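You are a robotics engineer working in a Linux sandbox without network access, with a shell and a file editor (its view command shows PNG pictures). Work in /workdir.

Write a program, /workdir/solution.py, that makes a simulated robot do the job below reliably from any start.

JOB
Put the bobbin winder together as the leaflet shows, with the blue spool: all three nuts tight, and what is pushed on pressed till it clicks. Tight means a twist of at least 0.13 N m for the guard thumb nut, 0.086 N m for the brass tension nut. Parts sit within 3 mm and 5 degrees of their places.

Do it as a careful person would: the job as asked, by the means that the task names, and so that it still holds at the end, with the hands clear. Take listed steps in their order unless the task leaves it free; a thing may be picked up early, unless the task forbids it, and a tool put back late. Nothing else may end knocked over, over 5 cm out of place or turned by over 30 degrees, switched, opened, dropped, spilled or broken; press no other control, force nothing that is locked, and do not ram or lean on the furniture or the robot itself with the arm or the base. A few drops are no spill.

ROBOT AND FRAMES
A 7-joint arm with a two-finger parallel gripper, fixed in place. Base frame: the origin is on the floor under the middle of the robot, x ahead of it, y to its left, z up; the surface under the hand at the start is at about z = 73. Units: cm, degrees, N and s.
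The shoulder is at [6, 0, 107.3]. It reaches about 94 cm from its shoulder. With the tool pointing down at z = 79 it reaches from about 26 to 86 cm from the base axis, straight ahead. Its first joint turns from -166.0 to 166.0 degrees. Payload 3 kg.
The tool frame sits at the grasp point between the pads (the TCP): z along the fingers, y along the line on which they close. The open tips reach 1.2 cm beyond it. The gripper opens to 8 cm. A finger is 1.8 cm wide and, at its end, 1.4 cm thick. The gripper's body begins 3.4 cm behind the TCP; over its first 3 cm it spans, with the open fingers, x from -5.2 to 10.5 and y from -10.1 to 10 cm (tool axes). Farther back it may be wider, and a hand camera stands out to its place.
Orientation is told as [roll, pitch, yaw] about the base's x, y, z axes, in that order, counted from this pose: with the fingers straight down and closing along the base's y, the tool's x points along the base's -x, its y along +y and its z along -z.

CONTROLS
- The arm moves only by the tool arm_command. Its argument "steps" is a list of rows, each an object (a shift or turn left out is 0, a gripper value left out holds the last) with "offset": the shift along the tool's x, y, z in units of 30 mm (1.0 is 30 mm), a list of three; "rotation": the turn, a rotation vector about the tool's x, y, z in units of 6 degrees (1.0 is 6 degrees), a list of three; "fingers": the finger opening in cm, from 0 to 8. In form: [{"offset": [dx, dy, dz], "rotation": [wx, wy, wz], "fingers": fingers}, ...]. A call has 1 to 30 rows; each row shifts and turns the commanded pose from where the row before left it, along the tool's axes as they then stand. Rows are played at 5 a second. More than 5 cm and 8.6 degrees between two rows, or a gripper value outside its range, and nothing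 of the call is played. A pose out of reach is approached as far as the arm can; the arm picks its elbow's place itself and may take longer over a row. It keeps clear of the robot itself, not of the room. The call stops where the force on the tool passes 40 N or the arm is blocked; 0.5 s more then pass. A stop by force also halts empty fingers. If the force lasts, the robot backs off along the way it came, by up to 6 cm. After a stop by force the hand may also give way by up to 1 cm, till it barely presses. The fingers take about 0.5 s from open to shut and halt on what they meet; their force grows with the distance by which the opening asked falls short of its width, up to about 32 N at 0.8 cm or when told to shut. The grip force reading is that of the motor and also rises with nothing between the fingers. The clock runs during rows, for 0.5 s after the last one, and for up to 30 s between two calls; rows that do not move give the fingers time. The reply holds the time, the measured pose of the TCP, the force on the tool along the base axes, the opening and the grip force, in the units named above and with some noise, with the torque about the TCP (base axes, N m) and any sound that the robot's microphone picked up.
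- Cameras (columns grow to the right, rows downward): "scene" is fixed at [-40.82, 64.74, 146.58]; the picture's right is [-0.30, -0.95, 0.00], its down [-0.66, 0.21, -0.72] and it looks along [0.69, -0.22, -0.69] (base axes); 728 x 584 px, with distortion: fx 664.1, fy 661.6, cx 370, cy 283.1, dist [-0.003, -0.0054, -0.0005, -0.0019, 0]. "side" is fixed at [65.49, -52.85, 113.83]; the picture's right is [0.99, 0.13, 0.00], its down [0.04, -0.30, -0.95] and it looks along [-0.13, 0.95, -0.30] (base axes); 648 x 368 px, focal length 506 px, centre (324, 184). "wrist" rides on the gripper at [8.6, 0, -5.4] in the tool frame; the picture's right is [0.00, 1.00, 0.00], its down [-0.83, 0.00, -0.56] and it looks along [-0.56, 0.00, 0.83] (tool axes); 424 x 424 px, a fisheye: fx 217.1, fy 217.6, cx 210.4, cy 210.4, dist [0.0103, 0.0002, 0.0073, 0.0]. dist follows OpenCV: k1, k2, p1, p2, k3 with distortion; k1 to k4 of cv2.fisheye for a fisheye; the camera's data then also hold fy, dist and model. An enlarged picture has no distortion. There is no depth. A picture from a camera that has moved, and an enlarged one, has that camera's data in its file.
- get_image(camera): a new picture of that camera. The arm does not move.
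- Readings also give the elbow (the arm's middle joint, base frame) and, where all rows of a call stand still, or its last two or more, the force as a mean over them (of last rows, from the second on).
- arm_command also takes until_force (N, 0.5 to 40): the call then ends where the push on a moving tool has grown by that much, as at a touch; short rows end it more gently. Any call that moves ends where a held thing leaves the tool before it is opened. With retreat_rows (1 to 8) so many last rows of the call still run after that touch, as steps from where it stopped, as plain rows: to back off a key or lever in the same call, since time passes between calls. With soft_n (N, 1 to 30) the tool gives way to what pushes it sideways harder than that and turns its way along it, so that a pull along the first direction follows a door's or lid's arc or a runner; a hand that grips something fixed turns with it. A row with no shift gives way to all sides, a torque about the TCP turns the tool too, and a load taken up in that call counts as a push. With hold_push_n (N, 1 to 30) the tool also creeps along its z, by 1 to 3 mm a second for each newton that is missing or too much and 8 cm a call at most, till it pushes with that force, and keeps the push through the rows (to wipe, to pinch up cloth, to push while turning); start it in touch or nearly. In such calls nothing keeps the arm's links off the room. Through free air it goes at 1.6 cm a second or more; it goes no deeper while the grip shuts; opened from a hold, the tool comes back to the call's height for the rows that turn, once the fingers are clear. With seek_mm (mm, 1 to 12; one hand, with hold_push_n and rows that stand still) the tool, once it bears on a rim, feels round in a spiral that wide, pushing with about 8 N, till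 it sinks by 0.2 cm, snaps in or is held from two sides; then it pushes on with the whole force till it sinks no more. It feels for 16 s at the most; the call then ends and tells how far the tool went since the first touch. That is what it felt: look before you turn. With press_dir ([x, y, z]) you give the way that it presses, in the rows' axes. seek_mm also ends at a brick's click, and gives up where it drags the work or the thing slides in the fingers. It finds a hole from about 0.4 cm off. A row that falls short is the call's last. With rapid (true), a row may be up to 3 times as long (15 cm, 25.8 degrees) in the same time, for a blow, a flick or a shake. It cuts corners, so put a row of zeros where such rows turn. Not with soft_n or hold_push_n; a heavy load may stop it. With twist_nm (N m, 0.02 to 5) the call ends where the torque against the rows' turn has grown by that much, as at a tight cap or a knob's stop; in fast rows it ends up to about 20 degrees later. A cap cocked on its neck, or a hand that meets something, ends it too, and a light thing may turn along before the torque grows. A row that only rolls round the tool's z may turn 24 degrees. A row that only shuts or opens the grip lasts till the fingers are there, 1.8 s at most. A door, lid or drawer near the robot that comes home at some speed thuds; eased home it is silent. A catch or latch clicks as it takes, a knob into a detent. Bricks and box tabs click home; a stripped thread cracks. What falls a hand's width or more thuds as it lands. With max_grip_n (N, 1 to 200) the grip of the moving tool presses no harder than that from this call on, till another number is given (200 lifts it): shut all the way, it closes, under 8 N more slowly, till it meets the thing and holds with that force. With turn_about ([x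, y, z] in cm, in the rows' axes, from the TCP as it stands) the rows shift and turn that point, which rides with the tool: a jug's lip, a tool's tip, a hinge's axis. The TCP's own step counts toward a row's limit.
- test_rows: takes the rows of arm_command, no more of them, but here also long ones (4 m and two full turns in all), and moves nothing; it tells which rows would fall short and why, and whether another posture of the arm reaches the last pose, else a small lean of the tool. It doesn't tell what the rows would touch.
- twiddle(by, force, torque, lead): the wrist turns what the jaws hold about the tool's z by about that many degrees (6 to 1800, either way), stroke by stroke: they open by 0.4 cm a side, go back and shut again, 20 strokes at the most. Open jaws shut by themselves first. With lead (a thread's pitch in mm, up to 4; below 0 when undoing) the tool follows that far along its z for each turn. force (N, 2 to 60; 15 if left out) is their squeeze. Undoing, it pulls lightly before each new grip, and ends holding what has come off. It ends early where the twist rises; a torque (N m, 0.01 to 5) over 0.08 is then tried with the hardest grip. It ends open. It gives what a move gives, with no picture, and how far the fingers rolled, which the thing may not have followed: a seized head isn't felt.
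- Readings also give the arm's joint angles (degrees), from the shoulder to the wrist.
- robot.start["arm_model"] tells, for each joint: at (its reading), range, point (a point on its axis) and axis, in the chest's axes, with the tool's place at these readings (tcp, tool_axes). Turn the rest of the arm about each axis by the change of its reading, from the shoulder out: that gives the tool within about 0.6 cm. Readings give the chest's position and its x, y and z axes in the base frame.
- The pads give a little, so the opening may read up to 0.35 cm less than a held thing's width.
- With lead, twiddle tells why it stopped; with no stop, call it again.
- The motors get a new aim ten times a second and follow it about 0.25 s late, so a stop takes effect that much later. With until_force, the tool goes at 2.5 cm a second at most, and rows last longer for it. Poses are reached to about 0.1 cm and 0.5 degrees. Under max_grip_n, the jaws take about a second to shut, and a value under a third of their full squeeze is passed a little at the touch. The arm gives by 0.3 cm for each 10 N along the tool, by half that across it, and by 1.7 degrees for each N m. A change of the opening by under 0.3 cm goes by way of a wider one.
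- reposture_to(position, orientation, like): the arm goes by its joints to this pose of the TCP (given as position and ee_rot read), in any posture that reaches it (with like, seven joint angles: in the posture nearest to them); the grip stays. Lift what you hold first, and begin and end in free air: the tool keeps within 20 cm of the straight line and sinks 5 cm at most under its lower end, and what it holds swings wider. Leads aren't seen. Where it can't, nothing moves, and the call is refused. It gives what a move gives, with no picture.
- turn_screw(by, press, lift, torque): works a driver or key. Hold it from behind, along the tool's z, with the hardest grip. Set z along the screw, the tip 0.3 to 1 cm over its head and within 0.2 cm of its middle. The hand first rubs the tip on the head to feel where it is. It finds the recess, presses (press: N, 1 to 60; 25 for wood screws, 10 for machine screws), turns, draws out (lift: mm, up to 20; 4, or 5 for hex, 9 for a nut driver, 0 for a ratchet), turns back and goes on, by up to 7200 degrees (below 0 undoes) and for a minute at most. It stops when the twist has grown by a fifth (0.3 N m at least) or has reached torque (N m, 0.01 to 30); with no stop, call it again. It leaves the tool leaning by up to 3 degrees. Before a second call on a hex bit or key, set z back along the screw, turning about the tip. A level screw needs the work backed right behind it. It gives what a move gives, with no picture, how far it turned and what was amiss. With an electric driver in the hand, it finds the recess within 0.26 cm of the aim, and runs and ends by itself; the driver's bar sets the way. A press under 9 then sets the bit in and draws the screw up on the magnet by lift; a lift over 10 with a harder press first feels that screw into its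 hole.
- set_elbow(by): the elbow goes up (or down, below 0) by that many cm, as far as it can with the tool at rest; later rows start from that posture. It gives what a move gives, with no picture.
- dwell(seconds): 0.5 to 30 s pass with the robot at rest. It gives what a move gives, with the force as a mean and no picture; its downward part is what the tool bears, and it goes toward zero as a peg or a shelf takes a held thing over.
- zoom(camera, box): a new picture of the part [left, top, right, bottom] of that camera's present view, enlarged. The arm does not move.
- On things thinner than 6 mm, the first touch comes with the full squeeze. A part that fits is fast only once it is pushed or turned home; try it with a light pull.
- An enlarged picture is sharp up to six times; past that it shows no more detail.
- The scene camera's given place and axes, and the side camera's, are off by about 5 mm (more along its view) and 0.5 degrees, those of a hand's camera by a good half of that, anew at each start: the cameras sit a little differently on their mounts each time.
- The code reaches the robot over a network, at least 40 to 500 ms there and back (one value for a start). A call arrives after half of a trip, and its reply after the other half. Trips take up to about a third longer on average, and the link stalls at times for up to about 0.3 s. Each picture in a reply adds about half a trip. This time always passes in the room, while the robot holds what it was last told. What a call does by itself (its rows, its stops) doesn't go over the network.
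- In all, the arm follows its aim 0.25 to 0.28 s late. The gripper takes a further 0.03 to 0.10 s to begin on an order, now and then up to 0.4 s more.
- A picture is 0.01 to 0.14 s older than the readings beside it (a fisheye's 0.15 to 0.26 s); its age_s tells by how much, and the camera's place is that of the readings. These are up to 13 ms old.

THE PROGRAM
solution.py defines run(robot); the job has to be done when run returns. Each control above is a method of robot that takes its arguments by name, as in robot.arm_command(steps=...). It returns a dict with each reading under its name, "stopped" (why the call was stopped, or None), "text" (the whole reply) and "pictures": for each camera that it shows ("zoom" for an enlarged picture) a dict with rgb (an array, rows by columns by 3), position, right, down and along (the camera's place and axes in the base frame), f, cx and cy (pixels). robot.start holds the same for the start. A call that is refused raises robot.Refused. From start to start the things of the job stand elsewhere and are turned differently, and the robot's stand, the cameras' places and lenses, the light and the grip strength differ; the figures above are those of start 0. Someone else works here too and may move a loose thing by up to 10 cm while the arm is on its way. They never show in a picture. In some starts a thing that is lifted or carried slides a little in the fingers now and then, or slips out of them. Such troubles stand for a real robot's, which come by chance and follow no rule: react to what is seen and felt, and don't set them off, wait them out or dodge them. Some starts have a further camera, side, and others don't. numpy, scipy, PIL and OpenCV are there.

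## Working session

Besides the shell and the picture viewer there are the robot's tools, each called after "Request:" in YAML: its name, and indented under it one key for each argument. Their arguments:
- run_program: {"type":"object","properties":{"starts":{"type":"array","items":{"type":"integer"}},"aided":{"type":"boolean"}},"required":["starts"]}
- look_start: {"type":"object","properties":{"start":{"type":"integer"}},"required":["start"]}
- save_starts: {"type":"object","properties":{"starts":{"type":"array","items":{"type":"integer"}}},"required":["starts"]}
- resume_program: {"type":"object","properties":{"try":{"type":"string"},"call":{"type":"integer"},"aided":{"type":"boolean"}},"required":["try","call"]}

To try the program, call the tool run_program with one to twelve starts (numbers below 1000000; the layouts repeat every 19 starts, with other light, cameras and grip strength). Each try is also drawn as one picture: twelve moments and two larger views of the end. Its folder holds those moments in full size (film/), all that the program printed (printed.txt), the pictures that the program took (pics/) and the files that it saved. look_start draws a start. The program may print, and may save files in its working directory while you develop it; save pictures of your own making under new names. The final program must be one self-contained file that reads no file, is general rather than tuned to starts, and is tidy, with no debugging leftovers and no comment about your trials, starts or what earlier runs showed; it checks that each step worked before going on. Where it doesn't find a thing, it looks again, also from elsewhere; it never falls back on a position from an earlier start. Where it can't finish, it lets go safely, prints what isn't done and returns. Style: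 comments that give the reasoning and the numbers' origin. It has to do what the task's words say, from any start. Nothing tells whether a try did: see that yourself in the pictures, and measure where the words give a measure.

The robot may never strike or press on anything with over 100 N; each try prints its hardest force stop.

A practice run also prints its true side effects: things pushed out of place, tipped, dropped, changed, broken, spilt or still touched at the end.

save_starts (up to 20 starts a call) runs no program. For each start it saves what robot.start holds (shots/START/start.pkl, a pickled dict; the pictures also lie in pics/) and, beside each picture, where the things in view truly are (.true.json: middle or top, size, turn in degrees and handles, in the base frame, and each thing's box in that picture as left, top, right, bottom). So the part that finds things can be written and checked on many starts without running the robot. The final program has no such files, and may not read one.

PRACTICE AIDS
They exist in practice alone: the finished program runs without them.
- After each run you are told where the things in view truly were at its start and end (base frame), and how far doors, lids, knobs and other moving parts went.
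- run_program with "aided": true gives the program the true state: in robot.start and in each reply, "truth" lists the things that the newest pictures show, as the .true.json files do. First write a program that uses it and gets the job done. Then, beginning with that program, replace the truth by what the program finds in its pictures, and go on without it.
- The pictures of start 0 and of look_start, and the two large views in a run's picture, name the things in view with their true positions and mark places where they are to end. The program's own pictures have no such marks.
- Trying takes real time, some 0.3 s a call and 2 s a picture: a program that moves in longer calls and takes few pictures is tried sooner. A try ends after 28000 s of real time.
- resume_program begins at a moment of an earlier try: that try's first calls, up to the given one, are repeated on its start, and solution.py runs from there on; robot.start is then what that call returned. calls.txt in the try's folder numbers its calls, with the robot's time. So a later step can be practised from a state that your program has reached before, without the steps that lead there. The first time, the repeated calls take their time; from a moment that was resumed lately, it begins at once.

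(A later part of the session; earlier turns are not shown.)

Request:
run_program:
  starts: [144,148,149,150,151,152,153,154,155,156,157,158]

```text
start 144: the program ran to its end; ended at 1202 s after 568 calls; force stops 0; side effects: none; picture: runs/033_start144/film.png
truly, at the start (base frame, cm): bobbin winder body middle [60.1, 44.0, 77.1], turned 121.0 degrees; drive wheel middle [59.7, 18.1, 74.9], turned 13.0 degrees; wheel guard middle [89.2, 26.0, 74.7], turned 81.0 degrees; tension disc middle [35.6, 46.2, 74.8], turned -45.0 degrees; tension disc middle [31.3, 50.4, 74.8], turned -45.0 degrees; tension spring middle [24.5, 48.9, 73.7], turned -46.0 degrees; felt pad middle [35.2, 60.0, 74.8], turned -45.0 degrees; tall blue spool middle [41.0, 36.0, 75.6], turned 23.0 degrees; motor pulley middle [44.7, 31.7, 73.6], turned 93.0 degrees; guard thumb nut middle [74.7, 34.6, 73.6], turned 108.0 degrees; guard thumb nut middle [53.0, 24.8, 73.6], turned 53.0 degrees; empty bobbin middle [93.8, -0.6, 73.5], turned 91.0 degrees; speed knob middle [74.2, 15.4, 74.7], turned 103.0 degrees; thread guide post middle [90.5, 13.2, 74.4], turned 30.0 degrees; brass tension nut middle [23.0, 63.9, 74.4], turned 120.0 degrees; spool pin middle [41.6, 53.6, 78.6], turned -45.0 degrees
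truly, at the end (base frame, cm): bobbin winder body middle [60.1, 44.0, 77.1], turned 120.0 degrees; drive wheel middle [54.4, 47.7, 79.3], turned 44.0 degrees; wheel guard middle [54.9, 46.9, 78.1], turned 121.0 degrees; tension disc middle [35.6, 46.2, 74.8], turned -45.0 degrees; tension disc middle [31.3, 50.4, 74.8], turned -45.0 degrees; tension spring middle [24.5, 48.9, 73.7], turned -46.0 degrees; felt pad middle [35.2, 60.0, 74.8], turned -45.0 degrees; tall blue spool middle [41.0, 36.0, 75.6], turned 23.0 degrees; motor pulley middle [56.2, 44.7, 78.0], turned -130.0 degrees; guard thumb nut middle [57.5, 42.5, 79.7], turned 35.0 degrees; guard thumb nut middle [52.3, 51.3, 79.7], turned 49.0 degrees; empty bobbin middle [93.8, -0.6, 73.5], turned 91.0 degrees; speed knob middle [74.2, 15.4, 74.7], turned 103.0 degrees; thread guide post middle [112.9, 7.3, 73.6], turned 116.0 degrees; brass tension nut middle [23.0, 63.9, 74.4], turned 120.0 degrees; spool pin middle [41.6, 53.6, 78.6], turned -45.0 degrees
An attempt at the guide post failed: the fingers missed the guide post.
An attempt at the guide post failed: the guide post is nowhere to be seen.
Stopped because the guide post is nowhere to be seen. Not fitted: guide post, speed knob, bobbin, tension disc, tension disc, spring, brass nut, spool pin, felt pad, blue spool, spool cap.

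start 148: the program ran to its end; ended at 1308 s after 762 calls; force stops 0; side effects: none; picture: runs/033_start148/film.png
truly, at the start (base frame, cm): bobbin winder body middle [44.5, 57.0, 77.1], turned -52.0 degrees; drive wheel middle [73.6, 10.7, 74.9], turned 131.0 degrees; wheel guard middle [73.6, 36.1, 74.7], turned 31.0 degrees; tension disc middle [16.3, 57.5, 74.8], turned -49.0 degrees; tension disc middle [12.4, 62.0, 74.8], turned -49.0 degrees; tension spring middle [31.0, 51.4, 73.7], turned -138.0 degrees; felt pad middle [17.0, 71.2, 74.8], turned -49.0 degrees; tall blue spool middle [0.4, 70.7, 76.4], turned 103.0 degrees; motor pulley middle [37.3, 31.9, 73.6], turned 8.0 degrees; guard thumb nut middle [59.7, 24.2, 74.4], turned -150.0 degrees; guard thumb nut middle [38.6, 43.7, 73.6], turned 142.0 degrees; empty bobbin middle [64.7, 44.2, 74.0], turned -86.0 degrees; speed knob middle [66.7, 12.8, 74.4], turned -78.0 degrees; thread guide post middle [80.3, 28.3, 75.4], turned -134.0 degrees; brass tension nut middle [26.7, 82.7, 74.4], turned -171.0 degrees; spool pin middle [22.9, 64.4, 78.6], turned -49.0 degrees
truly, at the end (base frame, cm): bobbin winder body middle [44.4, 57.0, 77.1], turned -52.0 degrees; drive wheel middle [50.5, 54.1, 79.3], turned 170.0 degrees; wheel guard middle [49.9, 54.9, 78.1], turned -51.0 degrees; tension disc middle [37.3, 59.1, 78.6], turned -71.0 degrees; felt pad middle [41.4, 65.6, 79.7], turned -56.0 degrees; tall blue spool middle [41.5, 65.7, 82.5], turned 81.0 degrees; motor pulley middle [48.3, 56.9, 78.0], turned 61.0 degrees; guard thumb nut middle [53.0, 50.9, 79.7], turned -157.0 degrees; guard thumb nut middle [46.7, 58.8, 79.7], turned 150.0 degrees; empty bobbin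 middle [50.5, 54.1, 80.6], turned -22.0 degrees; speed knob middle [45.7, 48.5, 78.3], turned -88.0 degrees; thread guide post middle [41.1, 53.8, 79.7], turned -51.0 degrees; brass tension nut middle [37.3, 59.1, 80.8], turned -37.0 degrees; spool pin middle [41.4, 65.6, 81.9], turned -51.0 degrees; spool cap middle [41.5, 65.7, 86.0], turned -150.0 degrees; bobbin winder parts board middle [17.8, 71.9, 74.1], turned -49.0 degrees
The bobbin winder is put together.

start 149: the program ran to its end; ended at 1777 s after 1101 calls; force stops 0; side effects: none; picture: runs/033_start149/film.png
truly, at the start (base frame, cm): bobbin winder body middle [32.4, 46.9, 77.1], turned -54.0 degrees; drive wheel middle [61.3, 15.2, 75.7], turned -165.0 degrees; wheel guard middle [56.4, 30.7, 74.7], turned 26.0 degrees; tension disc middle [5.4, 52.2, 74.8], turned -46.0 degrees; tension disc middle [1.2, 56.5, 74.8], turned -46.0 degrees; tension spring middle [10.6, 54.2, 74.5], turned 149.0 degrees; felt pad middle [5.2, 66.0, 74.8], turned -46.0 degrees; tall blue spool middle [12.7, 47.0, 75.6], turned 102.0 degrees; motor pulley middle [20.2, 36.1, 73.6], turned 142.0 degrees; guard thumb nut middle [77.3, 23.2, 73.6], turned 143.0 degrees; guard thumb nut middle [47.2, 3.5, 73.6], turned -106.0 degrees; empty bobbin middle [27.9, 31.9, 73.5], turned 28.0 degrees; speed knob middle [41.4, 20.7, 74.7], turned -49.0 degrees; thread guide post middle [47.2, 17.7, 74.4], turned 111.0 degrees; brass tension nut middle [16.2, 43.0, 73.6], turned 42.0 degrees; spool pin middle [11.5, 59.6, 78.6], turned -46.0 degrees
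truly, at the end (base frame, cm): bobbin winder body middle [32.4, 46.8, 77.1], turned -54.0 degrees; drive wheel middle [38.4, 43.6, 79.3], turned -128.0 degrees; wheel guard middle [37.8, 44.5, 78.1], turned -54.0 degrees; tension disc middle [25.5, 49.1, 78.2], turned -53.0 degrees; tension disc middle [25.5, 49.1, 78.6], turned -70.0 degrees; tension spring middle [25.4, 49.1, 79.5], turned 120.0 degrees; felt pad middle [29.8, 55.5, 79.7], turned -55.0 degrees; tall blue spool middle [29.8, 55.4, 82.5], turned 142.0 degrees; motor pulley middle [36.3, 46.5, 78.0], turned -152.0 degrees; guard thumb nut middle [40.8, 40.3, 79.7], turned 146.0 degrees; guard thumb nut middle [34.8, 48.5, 79.7], turned -98.0 degrees; empty bobbin middle [38.4, 43.6, 80.6], turned 96.0 degrees; speed knob middle [33.4, 38.2, 78.3], turned -13.0 degrees; thread guide post middle [29.1, 43.7, 79.7], turned 125.0 degrees; brass tension nut middle [25.5, 49.1, 80.8], turned -22.0 degrees; spool pin middle [29.8, 55.5, 81.9], turned -71.0 degrees
An attempt at the wheel guard failed: the wheel guard slipped out.
An attempt at the thumb nut failed: the thumb nut cannot be brought to its place as it is held.
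An attempt at the bobbin failed: the bobbin is not where it was.
An attempt at the blue spool failed: the blue spool slipped out.
An attempt at the blue spool failed: the blue spool is not in the fingers as it should be.
An attempt at the blue spool failed: the blue spool is not down on its seat.
An attempt at the blue spool failed: the blue spool is not down on its seat.
An attempt at the blue spool failed: the blue spool is not down on its seat.
An attempt at the blue spool failed: the blue spool is not down on its seat.
An attempt at the blue spool failed: the blue spool is not down on its seat.
An attempt at the blue spool failed: the blue spool is not down on its seat.
An attempt at the blue spool failed: the blue spool is not down on its seat.
The bobbin winder is put together.

start 150: the program ran to its end; ended at 1369 s after 770 calls; force stops 0; side effects: none; picture: runs/033_start150/film.png
truly, at the start (base frame, cm): bobbin winder body middle [52.4, 56.2, 77.1], turned -37.0 degrees; drive wheel middle [45.3, 40.3, 74.9], turned 173.0 degrees; wheel guard middle [83.0, 20.1, 74.7], turned -148.0 degrees; tension disc middle [25.0, 56.8, 74.8], turned -45.0 degrees; tension disc middle [20.7, 61.0, 74.8], turned -45.0 degrees; tension spring middle [23.3, 76.4, 74.5], turned -164.0 degrees; felt pad middle [24.6, 70.6, 74.8], turned -45.0 degrees; tall blue spool middle [14.8, 73.5, 76.4], turned 156.0 degrees; motor pulley middle [70.1, 33.2, 74.4], turned -34.0 degrees; guard thumb nut middle [79.1, 7.2, 73.6], turned -97.0 degrees; guard thumb nut middle [82.1, 32.7, 74.4], turned -76.0 degrees; empty bobbin middle [64.7, 8.5, 73.5], turned 48.0 degrees; speed knob middle [47.6, 29.8, 73.9], turned 23.0 degrees; thread guide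 post middle [75.9, 23.1, 74.4], turned 111.0 degrees; brass tension nut middle [35.2, 51.5, 73.6], turned 5.0 degrees; spool pin middle [31.0, 64.2, 78.6], turned -45.0 degrees
truly, at the end (base frame, cm): bobbin winder body middle [52.3, 56.3, 77.1], turned -37.0 degrees; drive wheel middle [59.0, 55.0, 79.3], turned -179.0 degrees; wheel guard middle [58.2, 55.6, 78.1], turned -37.0 degrees; tension disc middle [45.1, 56.6, 78.2], turned -54.0 degrees; tension disc middle [45.0, 56.6, 78.6], turned -83.0 degrees; tension spring middle [45.0, 56.6, 79.5], turned 100.0 degrees; felt pad middle [47.4, 63.9, 79.7], turned -68.0 degrees; tall blue spool middle [47.4, 63.8, 82.5], turned 119.0 degrees; motor pulley middle [56.1, 57.1, 78.0], turned 32.0 degrees; guard thumb nut middle [62.3, 52.4, 79.7], turned -90.0 degrees; guard thumb nut middle [54.1, 58.6, 79.7], turned -71.0 degrees; empty bobbin middle [59.0, 55.0, 80.6], turned 101.0 degrees; speed knob middle [55.7, 48.4, 78.3], turned 46.0 degrees; thread guide post middle [50.0, 52.4, 79.7], turned 144.0 degrees; brass tension nut middle [45.0, 56.6, 80.8], turned 5.0 degrees; spool pin middle [47.4, 63.8, 81.9], turned -67.0 degrees
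An attempt at the guide post failed: the guide post cannot be brought to its place as it is held.
An attempt at the spool cap failed: the spool cap slipped out.
The bobbin winder is put together.

start 151: the program ran to its end; ended at 1321 s after 813 calls; force stops 0; side effects: none; picture: runs/033_start151/film.png
truly, at the start (base frame, cm): bobbin winder body middle [46.2, 44.7, 77.1], turned -44.0 degrees; drive wheel middle [65.7, 8.8, 75.7], turned 55.0 degrees; wheel guard middle [76.4, 22.0, 74.7], turned -143.0 degrees; tension disc middle [19.9, 47.0, 74.8], turned -44.0 degrees; tension disc middle [15.5, 51.1, 74.8], turned -44.0 degrees; tension spring middle [44.0, 26.5, 73.7], turned 149.0 degrees; felt pad middle [19.3, 60.7, 74.8], turned -44.0 degrees; tall blue spool middle [2.5, 59.8, 76.4], turned -132.0 degrees; motor pulley middle [72.1, 12.8, 74.4], turned -67.0 degrees; guard thumb nut middle [50.1, 56.4, 73.6], turned 92.0 degrees; guard thumb nut middle [71.7, 1.6, 73.8], turned -101.0 degrees; empty bobbin middle [41.3, 22.1, 73.5], turned -42.0 degrees; speed knob middle [79.0, 33.9, 73.9], turned -94.0 degrees; thread guide post middle [60.8, 12.3, 74.4], turned 169.0 degrees; brass tension nut middle [26.8, 74.7, 74.4], turned 135.0 degrees; spool pin middle [25.7, 54.5, 78.6], turned -44.0 degrees
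truly, at the end (base frame, cm): bobbin winder body middle [46.3, 44.6, 77.1], turned -44.0 degrees; drive wheel middle [52.7, 42.5, 79.3], turned 86.0 degrees; wheel guard middle [52.0, 43.1, 78.1], turned -44.0 degrees; tension disc middle [39.0, 45.8, 78.2], turned -45.0 degrees; tension disc middle [39.0, 45.8, 78.6], turned -73.0 degrees; tension spring middle [39.1, 45.8, 79.5], turned -166.0 degrees; felt pad middle [42.3, 52.8, 79.7], turned -59.0 degrees; tall blue spool middle [42.3, 52.7, 82.5], turned -161.0 degrees; motor pulley middle [50.2, 45.0, 78.0], turned 9.0 degrees; guard thumb nut middle [48.4, 46.8, 79.7], turned 104.0 degrees; guard thumb nut middle [55.7, 39.6, 79.7], turned 38.0 degrees; empty bobbin middle [52.7, 42.5, 80.6], turned 3.0 degrees; speed knob middle [48.7, 36.4, 78.3], turned -34.0 degrees; thread guide post middle [43.5, 41.1, 79.7], turned 133.0 degrees; brass tension nut middle [39.0, 45.8, 80.8], turned 172.0 degrees; spool pin middle [42.3, 52.7, 81.9], turned -59.0 degrees
An attempt at the guide post failed: the guide post lies otherwise than it seemed to.
An attempt at the guide post failed: the guide post lies otherwise than it seemed to.
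An attempt at the spool cap failed: the spool cap slipped out.
The bobbin winder is put together.

start 152: the program ran to its end; ended at 1455 s after 737 calls; force stops 0; side effects: none; picture: runs/033_start152/film.png
truly, at the start (base frame, cm): bobbin winder body middle [46.3, 46.0, 77.1], turned -31.0 degrees; drive wheel middle [83.7, 14.5, 74.9], turned -79.0 degrees; wheel guard middle [76.4, 40.1, 74.7], turned -144.0 degrees; tension disc middle [24.0, 56.0, 74.8], turned -49.0 degrees; tension disc middle [20.1, 60.5, 74.8], turned -49.0 degrees; tension spring middle [3.2, 78.7, 73.7], turned -179.0 degrees; felt pad middle [24.6, 69.8, 74.8], turned -49.0 degrees; tall blue spool middle [32.1, 54.5, 74.7], turned -138.0 degrees; motor pulley middle [50.7, 21.1, 73.6], turned 162.0 degrees; guard thumb nut middle [62.2, 37.4, 74.4], turned -87.0 degrees; guard thumb nut middle [62.8, 18.8, 74.4], turned -62.0 degrees; empty bobbin middle [76.0, 20.4, 74.3], turned 70.0 degrees; speed knob middle [48.4, 25.3, 73.9], turned -116.0 degrees; thread guide post middle [58.0, 13.6, 75.4], turned 7.0 degrees; brass tension nut middle [11.3, 63.1, 74.0], turned -176.0 degrees; spool pin middle [30.5, 63.0, 78.6], turned -49.0 degrees
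truly, at the end (base frame, cm): bobbin winder body middle [46.4, 45.9, 77.1], turned -31.0 degrees; drive wheel middle [53.1, 45.4, 79.3], turned -51.0 degrees; wheel guard middle [52.3, 46.0, 78.1], turned -31.0 degrees; tension disc middle [39.1, 45.4, 78.2], turned -54.0 degrees; tension disc middle [39.1, 45.5, 78.6], turned -80.0 degrees; tension spring middle [39.1, 45.4, 79.5], turned 150.0 degrees; felt pad middle [40.7, 53.0, 79.7], turned -64.0 degrees; tall blue spool middle [40.6, 53.0, 82.5], turned 165.0 degrees; motor pulley middle [50.1, 47.2, 78.0], turned -123.0 degrees; guard thumb nut middle [47.9, 48.5, 79.7], turned -135.0 degrees; guard thumb nut middle [56.6, 43.2, 79.7], turned -65.0 degrees; empty bobbin middle [53.1, 45.4, 80.6], turned 116.0 degrees; speed knob middle [50.6, 38.5, 78.3], turned -55.0 degrees; thread guide post middle [44.5, 41.8, 79.7], turned -29.0 degrees; brass tension nut middle [39.1, 45.4, 80.8], turned 77.0 degrees; spool pin middle [40.6, 52.9, 81.9], turned -64.0 degrees
The bobbin winder is put together.

start 153: the program ran to its end; ended at 1348 s after 745 calls; force stops 0; side effects: none; picture: runs/033_start153/film.png
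truly, at the start (base frame, cm): bobbin winder body middle [31.5, 45.8, 77.1], turned 54.0 degrees; drive wheel middle [56.1, 33.7, 75.7], turned -57.0 degrees; wheel guard middle [71.8, 28.7, 74.5], turned 42.0 degrees; tension disc middle [3.9, 55.4, 74.8], turned -46.0 degrees; tension disc middle [-0.3, 59.7, 74.8], turned -46.0 degrees; tension spring middle [14.6, 46.7, 73.7], turned -113.0 degrees; felt pad middle [3.7, 69.2, 74.8], turned -46.0 degrees; tall blue spool middle [19.2, 59.3, 74.6], turned 47.0 degrees; motor pulley middle [34.6, 24.3, 74.4], turned 128.0 degrees; guard thumb nut middle [63.0, 45.5, 73.6], turned -62.0 degrees; guard thumb nut middle [61.9, 29.0, 74.4], turned 166.0 degrees; empty bobbin middle [48.7, 5.1, 74.0], turned 95.0 degrees; speed knob middle [44.9, 39.2, 73.9], turned -64.0 degrees; thread guide post middle [32.4, 26.7, 75.4], turned 134.0 degrees; brass tension nut middle [21.7, 54.6, 73.6], turned -104.0 degrees; spool pin middle [10.0, 62.7, 78.6], turned -46.0 degrees
truly, at the end (base frame, cm): bobbin winder body middle [31.4, 45.8, 77.1], turned 54.0 degrees; drive wheel middle [32.6, 52.5, 79.3], turned -18.0 degrees; wheel guard middle [31.9, 51.7, 78.1], turned 54.0 degrees; tension disc middle [31.3, 38.5, 78.2], turned -70.0 degrees; tension disc middle [31.3, 38.6, 78.6], turned -82.0 degrees; tension spring middle [31.2, 38.5, 79.5], turned -135.0 degrees; felt pad middle [23.9, 40.8, 79.7], turned -51.0 degrees; tall blue spool middle [24.0, 40.8, 82.5], turned -21.0 degrees; motor pulley middle [30.4, 49.6, 78.0], turned -180.0 degrees; guard thumb nut middle [29.0, 47.6, 79.7], turned -68.0 degrees; guard thumb nut middle [35.0, 55.9, 79.7], turned 173.0 degrees; empty bobbin middle [32.6, 52.5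, 80.6], turned 142.0 degrees; speed knob middle [39.2, 49.4, 78.3], turned -86.0 degrees; thread guide post middle [35.3, 43.6, 79.7], turned -126.0 degrees; brass tension nut middle [31.3, 38.5, 80.8], turned -150.0 degrees; spool pin middle [24.0, 40.8, 81.9], turned -67.0 degrees
The bobbin winder is put together.

start 154: the program ran to its end; ended at 1250 s after 755 calls; force stops 0; side effects: none; picture: runs/033_start154/film.png
truly, at the start (base frame, cm): bobbin winder body middle [37.0, 32.8, 77.1], turned -130.0 degrees; drive wheel middle [68.7, 30.2, 75.4], turned -53.0 degrees; wheel guard middle [57.0, 25.0, 74.7], turned 13.0 degrees; tension disc middle [14.4, 46.2, 74.8], turned -45.0 degrees; tension disc middle [10.1, 50.4, 74.8], turned -45.0 degrees; tension spring middle [25.0, 40.6, 73.7], turned 123.0 degrees; felt pad middle [14.0, 60.0, 74.8], turned -45.0 degrees; tall blue spool middle [9.4, 81.8, 75.6], turned 129.0 degrees; motor pulley middle [56.9, 1.4, 74.4], turned 173.0 degrees; guard thumb nut middle [79.7, 28.4, 73.6], turned 173.0 degrees; guard thumb nut middle [43.6, 55.1, 73.6], turned -69.0 degrees; empty bobbin middle [59.8, 39.6, 73.5], turned 76.0 degrees; speed knob middle [52.3, 6.2, 74.7], turned 143.0 degrees; thread guide post middle [69.7, 21.4, 74.4], turned -30.0 degrees; brass tension nut middle [30.3, 62.2, 74.4], turned 70.0 degrees; spool pin middle [20.4, 53.6, 78.6], turned -45.0 degrees
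truly, at the end (base frame, cm): bobbin winder body middle [36.8, 32.8, 77.1], turned -130.0 degrees; drive wheel middle [35.2, 26.3, 79.3], turned 0.0 degrees; wheel guard middle [35.9, 27.1, 78.1], turned -130.0 degrees; tension disc middle [37.5, 40.1, 78.2], turned -41.0 degrees; tension disc middle [37.6, 40.2, 78.6], turned -85.0 degrees; tension spring middle [37.6, 40.1, 79.5], turned 113.0 degrees; felt pad middle [44.6, 37.4, 79.7], turned -70.0 degrees; tall blue spool middle [44.6, 37.4, 82.5], turned 134.0 degrees; motor pulley middle [37.5, 29.0, 78.0], turned 177.0 degrees; guard thumb nut middle [32.6, 23.1, 79.7], turned -95.0 degrees; guard thumb nut middle [39.1, 30.9, 79.7], turned -59.0 degrees; empty bobbin middle [35.2, 26.3, 80.6], turned 96.0 degrees; speed knob middle [28.8, 29.8, 78.3], turned -167.0 degrees; thread guide post middle [33.1, 35.3, 79.7], turned 50.0 degrees; brass tension nut middle [37.5, 40.1, 80.8], turned 38.0 degrees; spool pin middle [44.6, 37.3, 81.9], turned -70.0 degrees
An attempt at the thumb nut failed: the fingers missed the thumb nut.
The bobbin winder is put together.

start 155: the program ran to its end; ended at 1239 s after 688 calls; force stops 0; side effects: none; picture: runs/033_start155/film.png
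truly, at the start (base frame, cm): bobbin winder body middle [31.7, 49.7, 77.1], turned -134.0 degrees; drive wheel middle [63.5, 13.4, 75.7], turned -104.0 degrees; wheel guard middle [78.7, 35.3, 74.5], turned -118.0 degrees; tension disc middle [17.9, 56.8, 74.8], turned -45.0 degrees; tension disc middle [13.6, 61.0, 74.8], turned -45.0 degrees; tension spring middle [35.4, 71.4, 74.5], turned -76.0 degrees; felt pad middle [17.5, 70.6, 74.8], turned -45.0 degrees; tall blue spool middle [4.0, 84.1, 75.6], turned -53.0 degrees; motor pulley middle [51.6, 47.7, 73.6], turned -1.0 degrees; guard thumb nut middle [54.9, 43.7, 73.6], turned 138.0 degrees; guard thumb nut middle [54.6, 28.0, 74.4], turned -69.0 degrees; empty bobbin middle [37.5, 31.5, 73.5], turned 164.0 degrees; speed knob middle [51.3, 13.8, 73.9], turned -77.0 degrees; thread guide post middle [45.0, 33.8, 75.4], turned -146.0 degrees; brass tension nut middle [7.0, 65.8, 74.4], turned -122.0 degrees; spool pin middle [23.9, 64.2, 78.6], turned -45.0 degrees
truly, at the end (base frame, cm): bobbin winder body middle [31.7, 49.7, 77.1], turned -133.0 degrees; drive wheel middle [29.8, 43.2, 79.3], turned -58.0 degrees; wheel guard middle [30.4, 44.0, 78.1], turned -133.0 degrees; tension disc middle [32.8, 56.9, 78.2], turned -60.0 degrees; tension disc middle [32.8, 56.9, 78.6], turned -89.0 degrees; tension spring middle [32.8, 56.9, 79.5], turned -92.0 degrees; felt pad middle [39.7, 53.8, 79.7], turned -58.0 degrees; tall blue spool middle [39.7, 53.8, 82.5], turned -36.0 degrees; motor pulley middle [32.2, 45.8, 78.0], turned -60.0 degrees; guard thumb nut middle [33.9, 47.6, 79.7], turned 120.0 degrees; guard thumb nut middle [26.9, 40.2, 79.7], turned -82.0 degrees; empty bobbin middle [29.8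, 43.2, 80.6], turned 166.0 degrees; speed knob middle [23.5, 47.1, 78.3], turned -46.0 degrees; thread guide post middle [28.1, 52.4, 79.7], turned -133.0 degrees; brass tension nut middle [32.8, 56.9, 80.8], turned 166.0 degrees; spool pin middle [39.8, 53.8, 81.9], turned -58.0 degrees
The bobbin winder is put together.

start 156: the program ran to its end; ended at 1307 s after 830 calls; force stops 0; side effects: none; picture: runs/033_start156/film.png
truly, at the start (base frame, cm): bobbin winder body middle [48.7, 40.1, 77.1], turned -54.0 degrees; drive wheel middle [92.1, 23.7, 75.7], turned 24.0 degrees; wheel guard middle [73.3, 37.5, 74.7], turned -25.0 degrees; tension disc middle [30.1, 54.9, 74.8], turned -36.0 degrees; tension disc middle [25.2, 58.4, 74.8], turned -36.0 degrees; tension spring middle [49.9, 63.8, 73.7], turned 52.0 degrees; felt pad middle [27.6, 68.4, 74.8], turned -36.0 degrees; tall blue spool middle [11.9, 65.1, 76.4], turned -103.0 degrees; motor pulley middle [68.3, 19.3, 74.4], turned 26.0 degrees; guard thumb nut middle [77.8, 19.8, 74.4], turned -72.0 degrees; guard thumb nut middle [63.3, 57.7, 73.6], turned -127.0 degrees; empty bobbin middle [85.2, 31.9, 74.0], turned 131.0 degrees; speed knob middle [79.1, 12.9, 74.7], turned 59.0 degrees; thread guide post middle [76.0, 15.9, 74.4], turned -87.0 degrees; brass tension nut middle [40.9, 55.4, 73.6], turned 18.0 degrees; spool pin middle [34.9, 63.1, 78.6], turned -36.0 degrees
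truly, at the end (base frame, cm): bobbin winder body middle [48.7, 40.1, 77.1], turned -54.0 degrees; drive wheel middle [54.8, 37.0, 79.3], turned -34.0 degrees; wheel guard middle [54.2, 37.7, 78.1], turned -54.0 degrees; tension disc middle [41.8, 42.4, 78.2], turned -46.0 degrees; tension disc middle [41.9, 42.5, 78.6], turned -29.0 degrees; tension spring middle [41.8, 42.4, 79.5], turned 43.0 degrees; felt pad middle [46.2, 48.7, 79.7], turned -60.0 degrees; tall blue spool middle [46.1, 48.7, 82.5], turned -143.0 degrees; motor pulley middle [52.6, 39.8, 78.0], turned 93.0 degrees; guard thumb nut middle [57.2, 33.6, 79.7], turned -87.0 degrees; guard thumb nut middle [51.1, 41.9, 79.7], turned -124.0 degrees; empty bobbin middle [54.8, 37.0, 80.6], turned -174.0 degrees; speed knob middle [49.8, 31.6, 78.3], turned 80.0 degrees; thread guide post middle [45.4, 37.0, 79.7], turned 125.0 degrees; brass tension nut middle [41.8, 42.5, 80.8], turned -16.0 degrees; spool pin middle [46.1, 48.7, 81.9], turned -42.0 degrees
An attempt at the bobbin failed: the bobbin lies otherwise than it seemed to.
The bobbin winder is put together.

start 157: the program ran to its end; ended at 1311 s after 788 calls; force stops 0; side effects: none; picture: runs/033_start157/film.png
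truly, at the start (base frame, cm): bobbin winder body middle [53.6, 30.2, 77.1], turned -89.0 degrees; drive wheel middle [41.5, 19.5, 74.9], turned 22.0 degrees; wheel guard middle [61.7, 9.1, 74.7], turned 22.0 degrees; tension disc middle [40.9, 53.8, 74.8], turned -94.0 degrees; tension disc middle [41.3, 59.8, 74.8], turned -94.0 degrees; tension spring middle [66.3, 62.5, 74.5], turned -16.0 degrees; felt pad middle [51.1, 63.1, 74.8], turned -94.0 degrees; tall blue spool middle [65.9, 55.6, 76.4], turned -141.0 degrees; motor pulley middle [51.9, -11.5, 74.4], turned -176.0 degrees; guard thumb nut middle [62.5, -14.9, 73.6], turned -175.0 degrees; guard thumb nut middle [57.8, -1.9, 74.4], turned -58.0 degrees; empty bobbin middle [39.2, 34.6, 73.5], turned -35.0 degrees; speed knob middle [74.2, -8.0, 73.9], turned -131.0 degrees; thread guide post middle [62.8, -4.2, 74.4], turned -117.0 degrees; brass tension nut middle [59.5, 62.5, 74.4], turned 135.0 degrees; spool pin middle [50.4, 54.1, 78.6], turned -94.0 degrees
truly, at the end (base frame, cm): bobbin winder body middle [53.5, 30.2, 77.1], turned -89.0 degrees; drive wheel middle [56.6, 24.1, 79.3], turned 68.0 degrees; wheel guard middle [56.6, 25.1, 78.1], turned -89.0 degrees; tension disc middle [49.2, 36.1, 78.2], turned -122.0 degrees; tension disc middle [49.3, 36.2, 78.6], turned -110.0 degrees; tension spring middle [49.3, 36.2, 79.5], turned -127.0 degrees; felt pad middle [56.4, 38.8, 79.7], turned -78.0 degrees; tall blue spool middle [56.5, 38.9, 82.5], turned -111.0 degrees; motor pulley middle [56.5, 27.7, 78.0], turned -113.0 degrees; guard thumb nut middle [56.6, 20.0, 79.7], turned -179.0 degrees; guard thumb nut middle [56.5, 30.2, 79.7], turned -27.0 degrees; empty bobbin middle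 [56.6, 24.1, 80.6], turned 27.0 degrees; speed knob middle [49.4, 22.7, 78.3], turned -84.0 degrees; thread guide post middle [49.0, 29.6, 79.7], turned 91.0 degrees; brass tension nut middle [49.2, 36.2, 80.8], turned 128.0 degrees; spool pin middle [56.5, 38.8, 81.9], turned -112.0 degrees
An attempt at the motor pulley failed: the motor pulley is not where it was.
The bobbin winder is put together.

start 158: the program ran to its end; ended at 1156 s after 728 calls; force stops 0; side effects: none; picture: runs/033_start158/film.png
truly, at the start (base frame, cm): bobbin winder body middle [52.5, 44.1, 77.1], turned -48.0 degrees; drive wheel middle [47.7, 28.2, 74.9], turned -170.0 degrees; wheel guard middle [83.7, 30.0, 74.5], turned 73.0 degrees; tension disc middle [28.5, 46.2, 74.8], turned -45.0 degrees; tension disc middle [24.3, 50.4, 74.8], turned -45.0 degrees; tension spring middle [35.4, 62.2, 74.5], turned 49.0 degrees; felt pad middle [28.1, 60.0, 74.8], turned -45.0 degrees; tall blue spool middle [33.1, 48.6, 76.4], turned 55.0 degrees; motor pulley middle [58.8, 25.1, 73.6], turned 75.0 degrees; guard thumb nut middle [59.1, 13.1, 74.4], turned 178.0 degrees; guard thumb nut middle [67.3, 44.6, 73.6], turned 24.0 degrees; empty bobbin middle [60.5, 17.9, 74.3], turned -125.0 degrees; speed knob middle [87.3, 9.5, 74.7], turned -141.0 degrees; thread guide post middle [75.2, 9.2, 74.4], turned -176.0 degrees; brass tension nut middle [18.3, 47.3, 73.6], turned -157.0 degrees; spool pin middle [34.5, 53.6, 78.6], turned -45.0 degrees
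truly, at the end (base frame, cm): bobbin winder body middle [52.4, 44.1, 77.1], turned -49.0 degrees; drive wheel middle [58.7, 41.5, 79.3], turned -159.0 degrees; wheel guard middle [58.1, 42.3, 78.1], turned -48.0 degrees; tension disc middle [45.4, 45.8, 78.2], turned -137.0 degrees; tension disc middle [45.4, 45.8, 78.6], turned -79.0 degrees; tension spring middle [45.3, 45.9, 79.5], turned 34.0 degrees; felt pad middle [49.1, 52.5, 79.7], turned -63.0 degrees; tall blue spool middle [49.1, 52.4, 82.5], turned 52.0 degrees; motor pulley middle [56.3, 44.2, 78.0], turned 143.0 degrees; guard thumb nut middle [61.4, 38.4, 79.7], turned 174.0 degrees; guard thumb nut middle [54.7, 46.1, 79.7], turned 34.0 degrees; empty bobbin middle [58.7, 41.5, 80.6], turned -98.0 degrees; speed knob middle [54.3, 35.7, 78.3], turned -68.0 degrees; thread guide post middle [49.4, 40.7, 79.7], turned 129.0 degrees; brass tension nut middle [45.3, 45.8, 80.8], turned -143.0 degrees; spool pin middle [49.1, 52.5, 81.9], turned -49.0 degrees
The bobbin winder is put together.
```

```bash
cd /workdir; f=runs/033_start144/log.txt; n=$(grep -n "STEP 5" $f | cut -d: -f1); sed -n "$n,$((n+24))p" $f | cut -c1-260; grep -n "SEED" $f | head -40 | cut -c1-170 | grep -i post; echo; f=runs/033_start149/log.txt; n=$(grep -n "STEP 14" $f | cut -d: -f1); sed -n "$n,\$p" $f | grep -vE "^   #[0-9]+ (t=|test|look (pick|hold|guide|body|seed|find))|REVIEW" | cut -c1-200 | head -120
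```

```text
STEP 5 guide post call 368 t 662.3 cpu 58.91
   #369 test True [90.   13.22 75.6 ]
   #370 test True [73.46  9.27 75.63]
MOVE guide post [89.31 15.25 74.55] tilt 91.0 yaw 30.7 r 84.7 (1.25, 3.5) (True, np.float64(30.663646979108073), 25, 0, 0.5, 60) [75.09 10.66 74.58] tilt 91.0 yaw -37.6
   #371 t=669 mv {'steps': 25} f=5.73 [90.01, 12.91, 85.48] [-0.1, -25.2, 0.5] F [0.4, -0.2, -0.4] gap 5.75 0.0 ['mean force: [0.05, -0.03, 0.19]']
   #372 look pick [90.54 13.17 74.51] 3.41
MEASURE guide post [89.49 15.33 74.55] tilt 90.6 yaw 30.4 moved [ 0.18  0.08 -0.  ] 0.62
   #373 t=670 mv {'steps': 1} f=5.73 [90.04, 13.34, 85.43] [-0.1, -25.2, 0.5] F [-0.4, -1.0, -1.3] gap 5.75 0.0 
   #374 t=674 mv {'steps': 8, 'until_force': 6.0}  [90.08, 13.5, 80.34] [-0.1, -24.7, 0.5] F [-0.2, -0.3, -0.5] gap 5.75 0.0 ['mean force: [-0.01, -0.01, 0.18]']
   #375 look pick [90.71 13.25 74.52] 3.41
MEASURE guide post [89.43 15.32 74.62] tilt 91.1 yaw 31.1 moved [-0.06 -0.01  0.07] 0.63
   #376 t=675 mv {'steps': 1} f=5.73 [90.1, 13.27, 80.3] [0.5, -25.1, 0.7] F [-0.7, 0.2, 0.4] gap 5.75 0.1 
   #377 t=677 mv {'steps': 4, 'until_force': 6.0}  [90.17, 13.31, 77.13] [-0.1, -25.1, 1.0] F [-0.1, 0.7, 0.1] gap 5.75 0.0 
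   #378 t=678 mv {'steps': 4, 'until_force': 6.0}  [90.24, 13.35, 75.69] [-0.1, -25.1, 1.0] F [0.3, 0.0, -0.2] gap 5.75 0.1 
   #379 t=680 mv {'steps': 2} f=0.00 [90.22, 13.34, 75.66] [-0.1, -25.1, 1.0] F [-0.1, 0.3, -0.4] gap 0.0 32.7 ['mean force: [-0.05, 0.02, 0.23]']
GRIP guide post 0.0 4.13 32.7 miss [0.11 0.06 0.01] [-0.02 -0.01 -0.03]
   #380 t=681 mv {'steps': 2} f=5.73 [90.23, 13.34, 75.68] [-0.1, -25.1, 1.0] F [0.4, 0.6, 0.1] gap 5.73 0.1 ['mean force: [-0.2, 0.18, 0.23]']
STUCK the fingers missed the guide post
   #381 t=682 mv {'steps': 3}  [90.23, 13.34, 75.68] [-0.1, -25.1, 1.0] F [-0.3, 0.2, -0.5] gap 5.73 0.1 ['mean force: [0.15, -0.11, -0.28]']
   #382 t=688 mv {'steps': 24} f=8.00 [56.09, 40.69, 91.56] [0.3, 0.0, 39.3] F [-0.5, 0.4, -0.2] gap 7.99 0.0 ['mean force: [-0.18, 0.33, -0.17]']
   #383 look body [60.06 43.98 77.32] 9.0
BODY [0.02 0.07 0.  ] -0.24 0.81 637
   #384 t=693 mv {'steps': 21} f=8.00 [80.28, 11.95, 95.43] [-0.3, 0.0, 9.1] F [-0.7, 0.1, -0.7] gap 7.99 0.1 ['mean force: [0.04, -0.26, 0.02]']
   #385 look find [90.67 13.25 73.12] 15.0
   #386 t=699 mv {'steps': 28} f=8.00 [88.56, 15.29, 97.59] [0.1, 32.1, 133.7] F [0.2, 0.6, -0.4] gap 7.99 0.0 ['mean force: [-0.09, -0.13, 0.06]']
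61:SEED [59.69 18.02 74.12] 3.6 [('drive wheel', 0.75, 0), ('guide post', 0.37, 91), ('spool cap', 0.29, 0)]
88:SEED [41.69 54.02 74.12] 1.7 [('spool pin', 0.58, 0), ('guide post', 0.4, 0), ('tension disc', 0.21, 0)]
100:SEED [92.39 16.52 74.12] 1.3 [('guide post', 0.33, 90), ('spool pin', 0.22, 89), ('tension disc', 0.19, 0)]
104:SEED [92.39 16.52 74.12] 1.3 [('spool pin', 0.19, 92), ('guide post', 0.19, 90), ('drive wheel', 0.08, 90)]
108:SEED [90.89 13.22 74.12] 2.3 [('guide post', 0.57, 91), ('bobbin', 0.34, 0), ('tension disc', 0.33, 0)]
503:SEED [92.47 16.25 74.12] 1.1 [('guide post', 0.32, 89)]
507:SEED [92.47 16.25 74.12] 1.1 [('guide post', 0.19, 90)]
527:SEED [66.98 22.45 74.12] 7.2 [('guide post', 0.38, 90)]
530:SEED [66.98 22.45 74.12] 7.2 [('guide post', 0.3, 90)]
533:SEED [78.08 33.85 74.12] 7.0 [('guide post', 0.35, 65)]
536:SEED [78.08 33.85 74.12] 7.0 [('guide post', 0.27, 90)]
583:SEED [92.09 16.52 74.12] 1.2 [('guide post', 0.34, 90)]
587:SEED [92.09 16.52 74.12] 1.2 [('guide post', 0.19, 89)]
599:SEED [92.47 16.25 74.12] 1.1 [('guide post', 0.33, 90)]
603:SEED [92.47 16.25 74.12] 1.1 [('guide post', 0.19, 90)]
623:SEED [51.68 56.65 74.12] 2.1 [('guide post', 0.3, 89)]
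626:SEED [51.68 56.65 74.12] 2.1 [('guide post', 0.29, 89)]
629:SEED [42.38 53.35 74.12] 1.2 [('guide post', 0.27, 90)]

STEP 14 blue spool call 753 t 1234.4 cpu 72.57
MOVE blue spool [12.71 46.98 73.06] tilt 0.5 yaw 97.2 r 47.46 (0.2, 5.0) (False, np.int64(225), -7, 0, 0, 0) None
MEASURE blue spool [12.71 46.98 73.01] tilt 0.0 yaw 97.2 moved [ 0.   -0.   -0.05] 0.88
MEASURE blue spool [12.7  46.99 73.01] tilt 0.0 yaw 97.2 moved [-0.01  0.01  0.  ] 0.87
GRIP blue spool 3.34 3.3 22.0 miss [-0.04  0.03 -0.06] [ 0.    0.   -0.01]
THREAD the blue spool slipped out
STUCK the blue spool slipped out
BODY [-0.03 -0.01 -0.  ] 0.12 0.79 943
SEED [12.16 47.   74.01] 13.8 [('blue spool', 0.81, 0)]
SEED [ 5.56 52.1  74.01] 0.7 []
SEED [ 1.36 56.6  74.01] 0.9 []
SEED [11.86 59.6  74.01] 1.5 []
SEED [ 5.56 65.3  74.01] 0.7 []
SEED [23.56 64.4  74.01] 2.1 []
SEED [16.96 58.1  74.01] 15.9 []
MOVE blue spool [12.39 46.52 72.99] tilt 0.7 yaw 89.4 r 46.96 (0.2, 5.0) (False, np.int64(210), -7, 0, 0, 0) None
MEASURE blue spool [12.38 46.47 73.01] tilt 0.0 yaw 89.4 moved [-0.01 -0.05  0.02] 0.88
MEASURE blue spool [12.38 46.5  73.01] tilt 0.0 yaw 89.4 moved [0.   0.03 0.  ] 0.89
GRIP blue spool 3.33 3.3 22.1 miss [-0.   -0.11 -0.09] [ 0.    0.   -0.02]
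BODY [ 0.04  0.02 -0.  ] 0.01 0.59 604
GUIDE [ 0.01 -0.06  0.  ] 0.26 81
HOLD blue spool [-0.2   0.02  1.53] [-1.44  1.54 -0.17] 0.44
THREAD the blue spool is not in the fingers as it should be
BODY [-0.02 -0.    0.  ] -0.02 0.6 594
GUIDE [ 0.01 -0.03  0.  ] 0.24 89
HOLD blue spool [-0.18  0.02  1.5 ] [-1.48  0.77 -0.18] 0.42
THREAD the blue spool is not in the fingers as it should be
BODY [-0.02  0.    0.  ] 0.03 0.6 583
GUIDE [-0.01  0.02 -0.  ] 0.24 87
HOLD blue spool [-0.18  0.02  1.49] [-1.54  0.85 -0.19] 0.44
THREAD the blue spool is not in the fingers as it should be
STUCK the blue spool is not in the fingers as it should be
BODY [-0.01 -0.02 -0.  ] -0.06 0.69 950
SEED [31.39 56.21 77.71] 0.9 []
SEED [39.83 44.87 79.61] 1.1 []
SEED [36.72 57.69 74.01] 5.3 [('blue spool', 0.86, 0)]
SEED [22.92 63.69 74.01] 4.5 []
SEED [37.02 54.69 74.01] 2.4 []
MOVE blue spool [37.08 57.75 73.05] tilt 0.4 yaw 87.7 r 65.59 (0.2, 5.0) (False, np.int64(135), 0, 0, 0, 0) None
MEASURE blue spool [37.08 57.73 73.01] tilt 0.0 yaw 87.7 moved [-0.   -0.02 -0.03] 0.89
MEASURE blue spool [37.09 57.73 73.01] tilt 0.0 yaw 87.7 moved [ 0.01 -0.01  0.  ] 0.93
GRIP blue spool 3.28 3.3 21.9 miss [-0.04  0.13 -0.02] [0.01 0.01 0.02]
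BODY [ 0.01  0.08 -0.  ] 0.76 0.63 521
GUIDE [-0.05 -0.06 -0.  ] 0.42 81
HOLD blue spool [ 0.03  0.   -0.02] [-0.19 -0.19 -0.  ] 0.8
MISS [0.02 0.03 0.1 ]
SLIDE 0.29
PUSH 4.0 0.27
   #869 look seat [29.65 55.39 82.51] 4.31
SEAT blue spool [-0.06 -0.1   0.27] 20.63 0.8
STUCK the blue spool is not down on its seat
MOVE blue spool [29.76 55.35 80.19] tilt 0.8 yaw 132.6 r 60.23 (0.2, 5.0) (False, np.int64(195), 0, 0, 0, 0) None
MEASURE blue spool [29.77 55.36 80.15] tilt 0.7 yaw 132.6 moved [ 0.02  0.01 -0.04] 0.83
MEASURE blue spool [29.78 55.34 80.23] tilt 0.6 yaw 132.6 moved [ 0.01 -0.01  0.07] 0.8
GRIP blue spool 3.36 3.3 22.4 miss [-0.08 -0.03  0.09] [-0.01  0.    0.01]
BODY [ 0.02  0.   -0.  ] -0.04 0.64 518
GUIDE [-0.05 -0.04  0.  ] 0.36 92
HOLD blue spool [-0.05 -0.03  0.05] [ 0.59 -0.04  0.  ] 0.82
MISS [-0.04  0.06 -0.04]
SLIDE 0.32
PUSH 4.0 0.27
   #898 look seat [29.68 55.42 82.51] 4.31
SEAT blue spool [ 0.03 -0.04  0.29] 48.73 0.81
STUCK the blue spool is not down on its seat
MOVE blue spool [29.7  55.42 80.2 ] tilt 0.8 yaw 160.7 r 60.28 (0.2, 5.0) (False, np.int64(210), 0, 0, 0, 0) None
MEASURE blue spool [29.69 55.43 80.18] tilt 1.2 yaw 160.7 moved [-0.01  0.   -0.03] 0.85
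MEASURE blue spool [29.7  55.43 80.2 ] tilt 1.1 yaw 160.7 moved [ 0.   -0.    0.03] 0.83
GRIP blue spool 3.27 3.3 22.2 miss [ 0.   -0.05  0.03] [ 0.01 -0.02  0.02]
BODY [ 0.   -0.01 -0.  ] -0.16 0.71 520
GUIDE [-0.06 -0.04  0.  ] 0.43 90
HOLD blue spool [-0.01  0.    0.06] [ 0.29 -0.53 -0.  ] 0.82
MISS [ 0.03 -0.03  0.06]
SLIDE 0.26
PUSH 4.0 0.25
   #927 look seat [29.7  55.41 82.51] 4.31
SEAT blue spool [ 0.01 -0.06  0.27] -2.55 0.82
STUCK the blue spool is not down on its seat
MOVE blue spool [29.75 55.41 80.18] tilt 0.8 yaw 109.2 r 60.28 (0.2, 5.0) (False, np.int64(180), 0, 0, 0, 0) None
MEASURE blue spool [29.75 55.4  80.17] tilt 1.0 yaw 109.2 moved [ 0.   -0.01 -0.02] 0.84
MEASURE blue spool [29.76 55.39 80.2 ] tilt 0.8 yaw 109.2 moved [ 0.01 -0.01  0.04] 0.75
GRIP blue spool 3.35 3.3 21.7 miss [ 0.   -0.01 -0.11] [-0.01  0.02  0.02]
BODY [-0.03 -0.03  0.  ] -0.65 0.72 521
GUIDE [-0.01 -0.03 -0.  ] 0.79 90
HOLD blue spool [-0.   -0.01  0.03] [ 0.3  -0.22 -0.  ] 0.82
MISS [0.   0.06 0.13]
SLIDE 0.28
PUSH 4.0 0.27
   #955 look seat [29.81 55.42 82.51] 4.31
SEAT blue spool [ 0.01 -0.04  0.25] 19.88 0.81
STUCK the blue spool is not down on its seat
MOVE blue spool [29.84 55.42 80.16] tilt 0.8 yaw 131.0 r 60.33 (0.2, 5.0) (False, np.int64(240), 0, 0, 0, 0) None
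MEASURE blue spool [29.83 55.42 80.18] tilt 1.0 yaw 131.0 moved [-0.01 -0.    0.02] 0.81
MEASURE blue spool [29.83 55.41 80.15] tilt 1.1 yaw 131.0 moved [ 0.   -0.   -0.03] 0.81
GRIP blue spool 3.37 3.3 22.0 miss [-0.02 -0.02 -0.  ] [ 0.   -0.01  0.02]
BODY [-0.   -0.02  0.  ] -0.17 0.67 520
GUIDE [ 0.02  0.02 -0.  ] 0.46 85
HOLD blue spool [-0.02 -0.03  0.03] [ 0.75 -0.4  -0.  ] 0.81
MISS [0.07 0.02 0.05]
SLIDE 0.26
PUSH 4.0 0.25
   #984 look seat [29.87 55.46 82.51] 4.31
SEAT blue spool [-0.02  0.    0.24] -13.59 0.81
STUCK the blue spool is not down on its seat
MOVE blue spool [29.88 55.4  80.15] tilt 0.8 yaw 97.4 r 60.33 (0.2, 5.0) (False, np.int64(165), 0, 0, 0, 0) None
MEASURE blue spool [29.88 55.43 80.13] tilt 0.8 yaw 97.4 moved [ 0.01  0.03 -0.03] 0.85
MEASURE blue spool [29.89 55.43 80.12] tilt 0.8 yaw 97.4 moved [ 0.01 -0.   -0.01] 0.71
GRIP blue spool 3.37 3.3 21.7 miss [ 0.13  0.03 -0.07] [0.   0.01 0.01]
BODY [0.03 0.   0.  ] -0.06 0.65 521
GUIDE [ 0.02  0.   -0.  ] 0.43 93
HOLD blue spool [ 0.02 -0.01 -0.01] [-1.17 -0.17 -0.  ] 0.82
MISS [-0.09 -0.02 -0.15]
SLIDE 0.22
   #1013 look seat [29.91 55.44 82.51] 4.31
SEAT blue spool [-0.    0.04  0.2 ] -29.17 0.77
STUCK the blue spool is not down on its seat
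MOVE blue spool [29.86 55.39 80.12] tilt 0.8 yaw 81.7 r 60.31 (0.2, 5.0) (False, np.int64(240), 0, 0, 0, 0) None
MEASURE blue spool [29.83 55.37 80.15] tilt 1.4 yaw 81.7 moved [-0.03 -0.02  0.03] 0.82
MEASURE blue spool [29.84 55.37 80.15] tilt 1.4 yaw 81.7 moved [ 0.01 -0.   -0.  ] 0.8
GRIP blue spool 3.37 3.3 22.0 miss [-0.01  0.07  0.09] [0.   0.01 0.01]
BODY [-0.03  0.01  0.  ] 0.07 0.62 517
```

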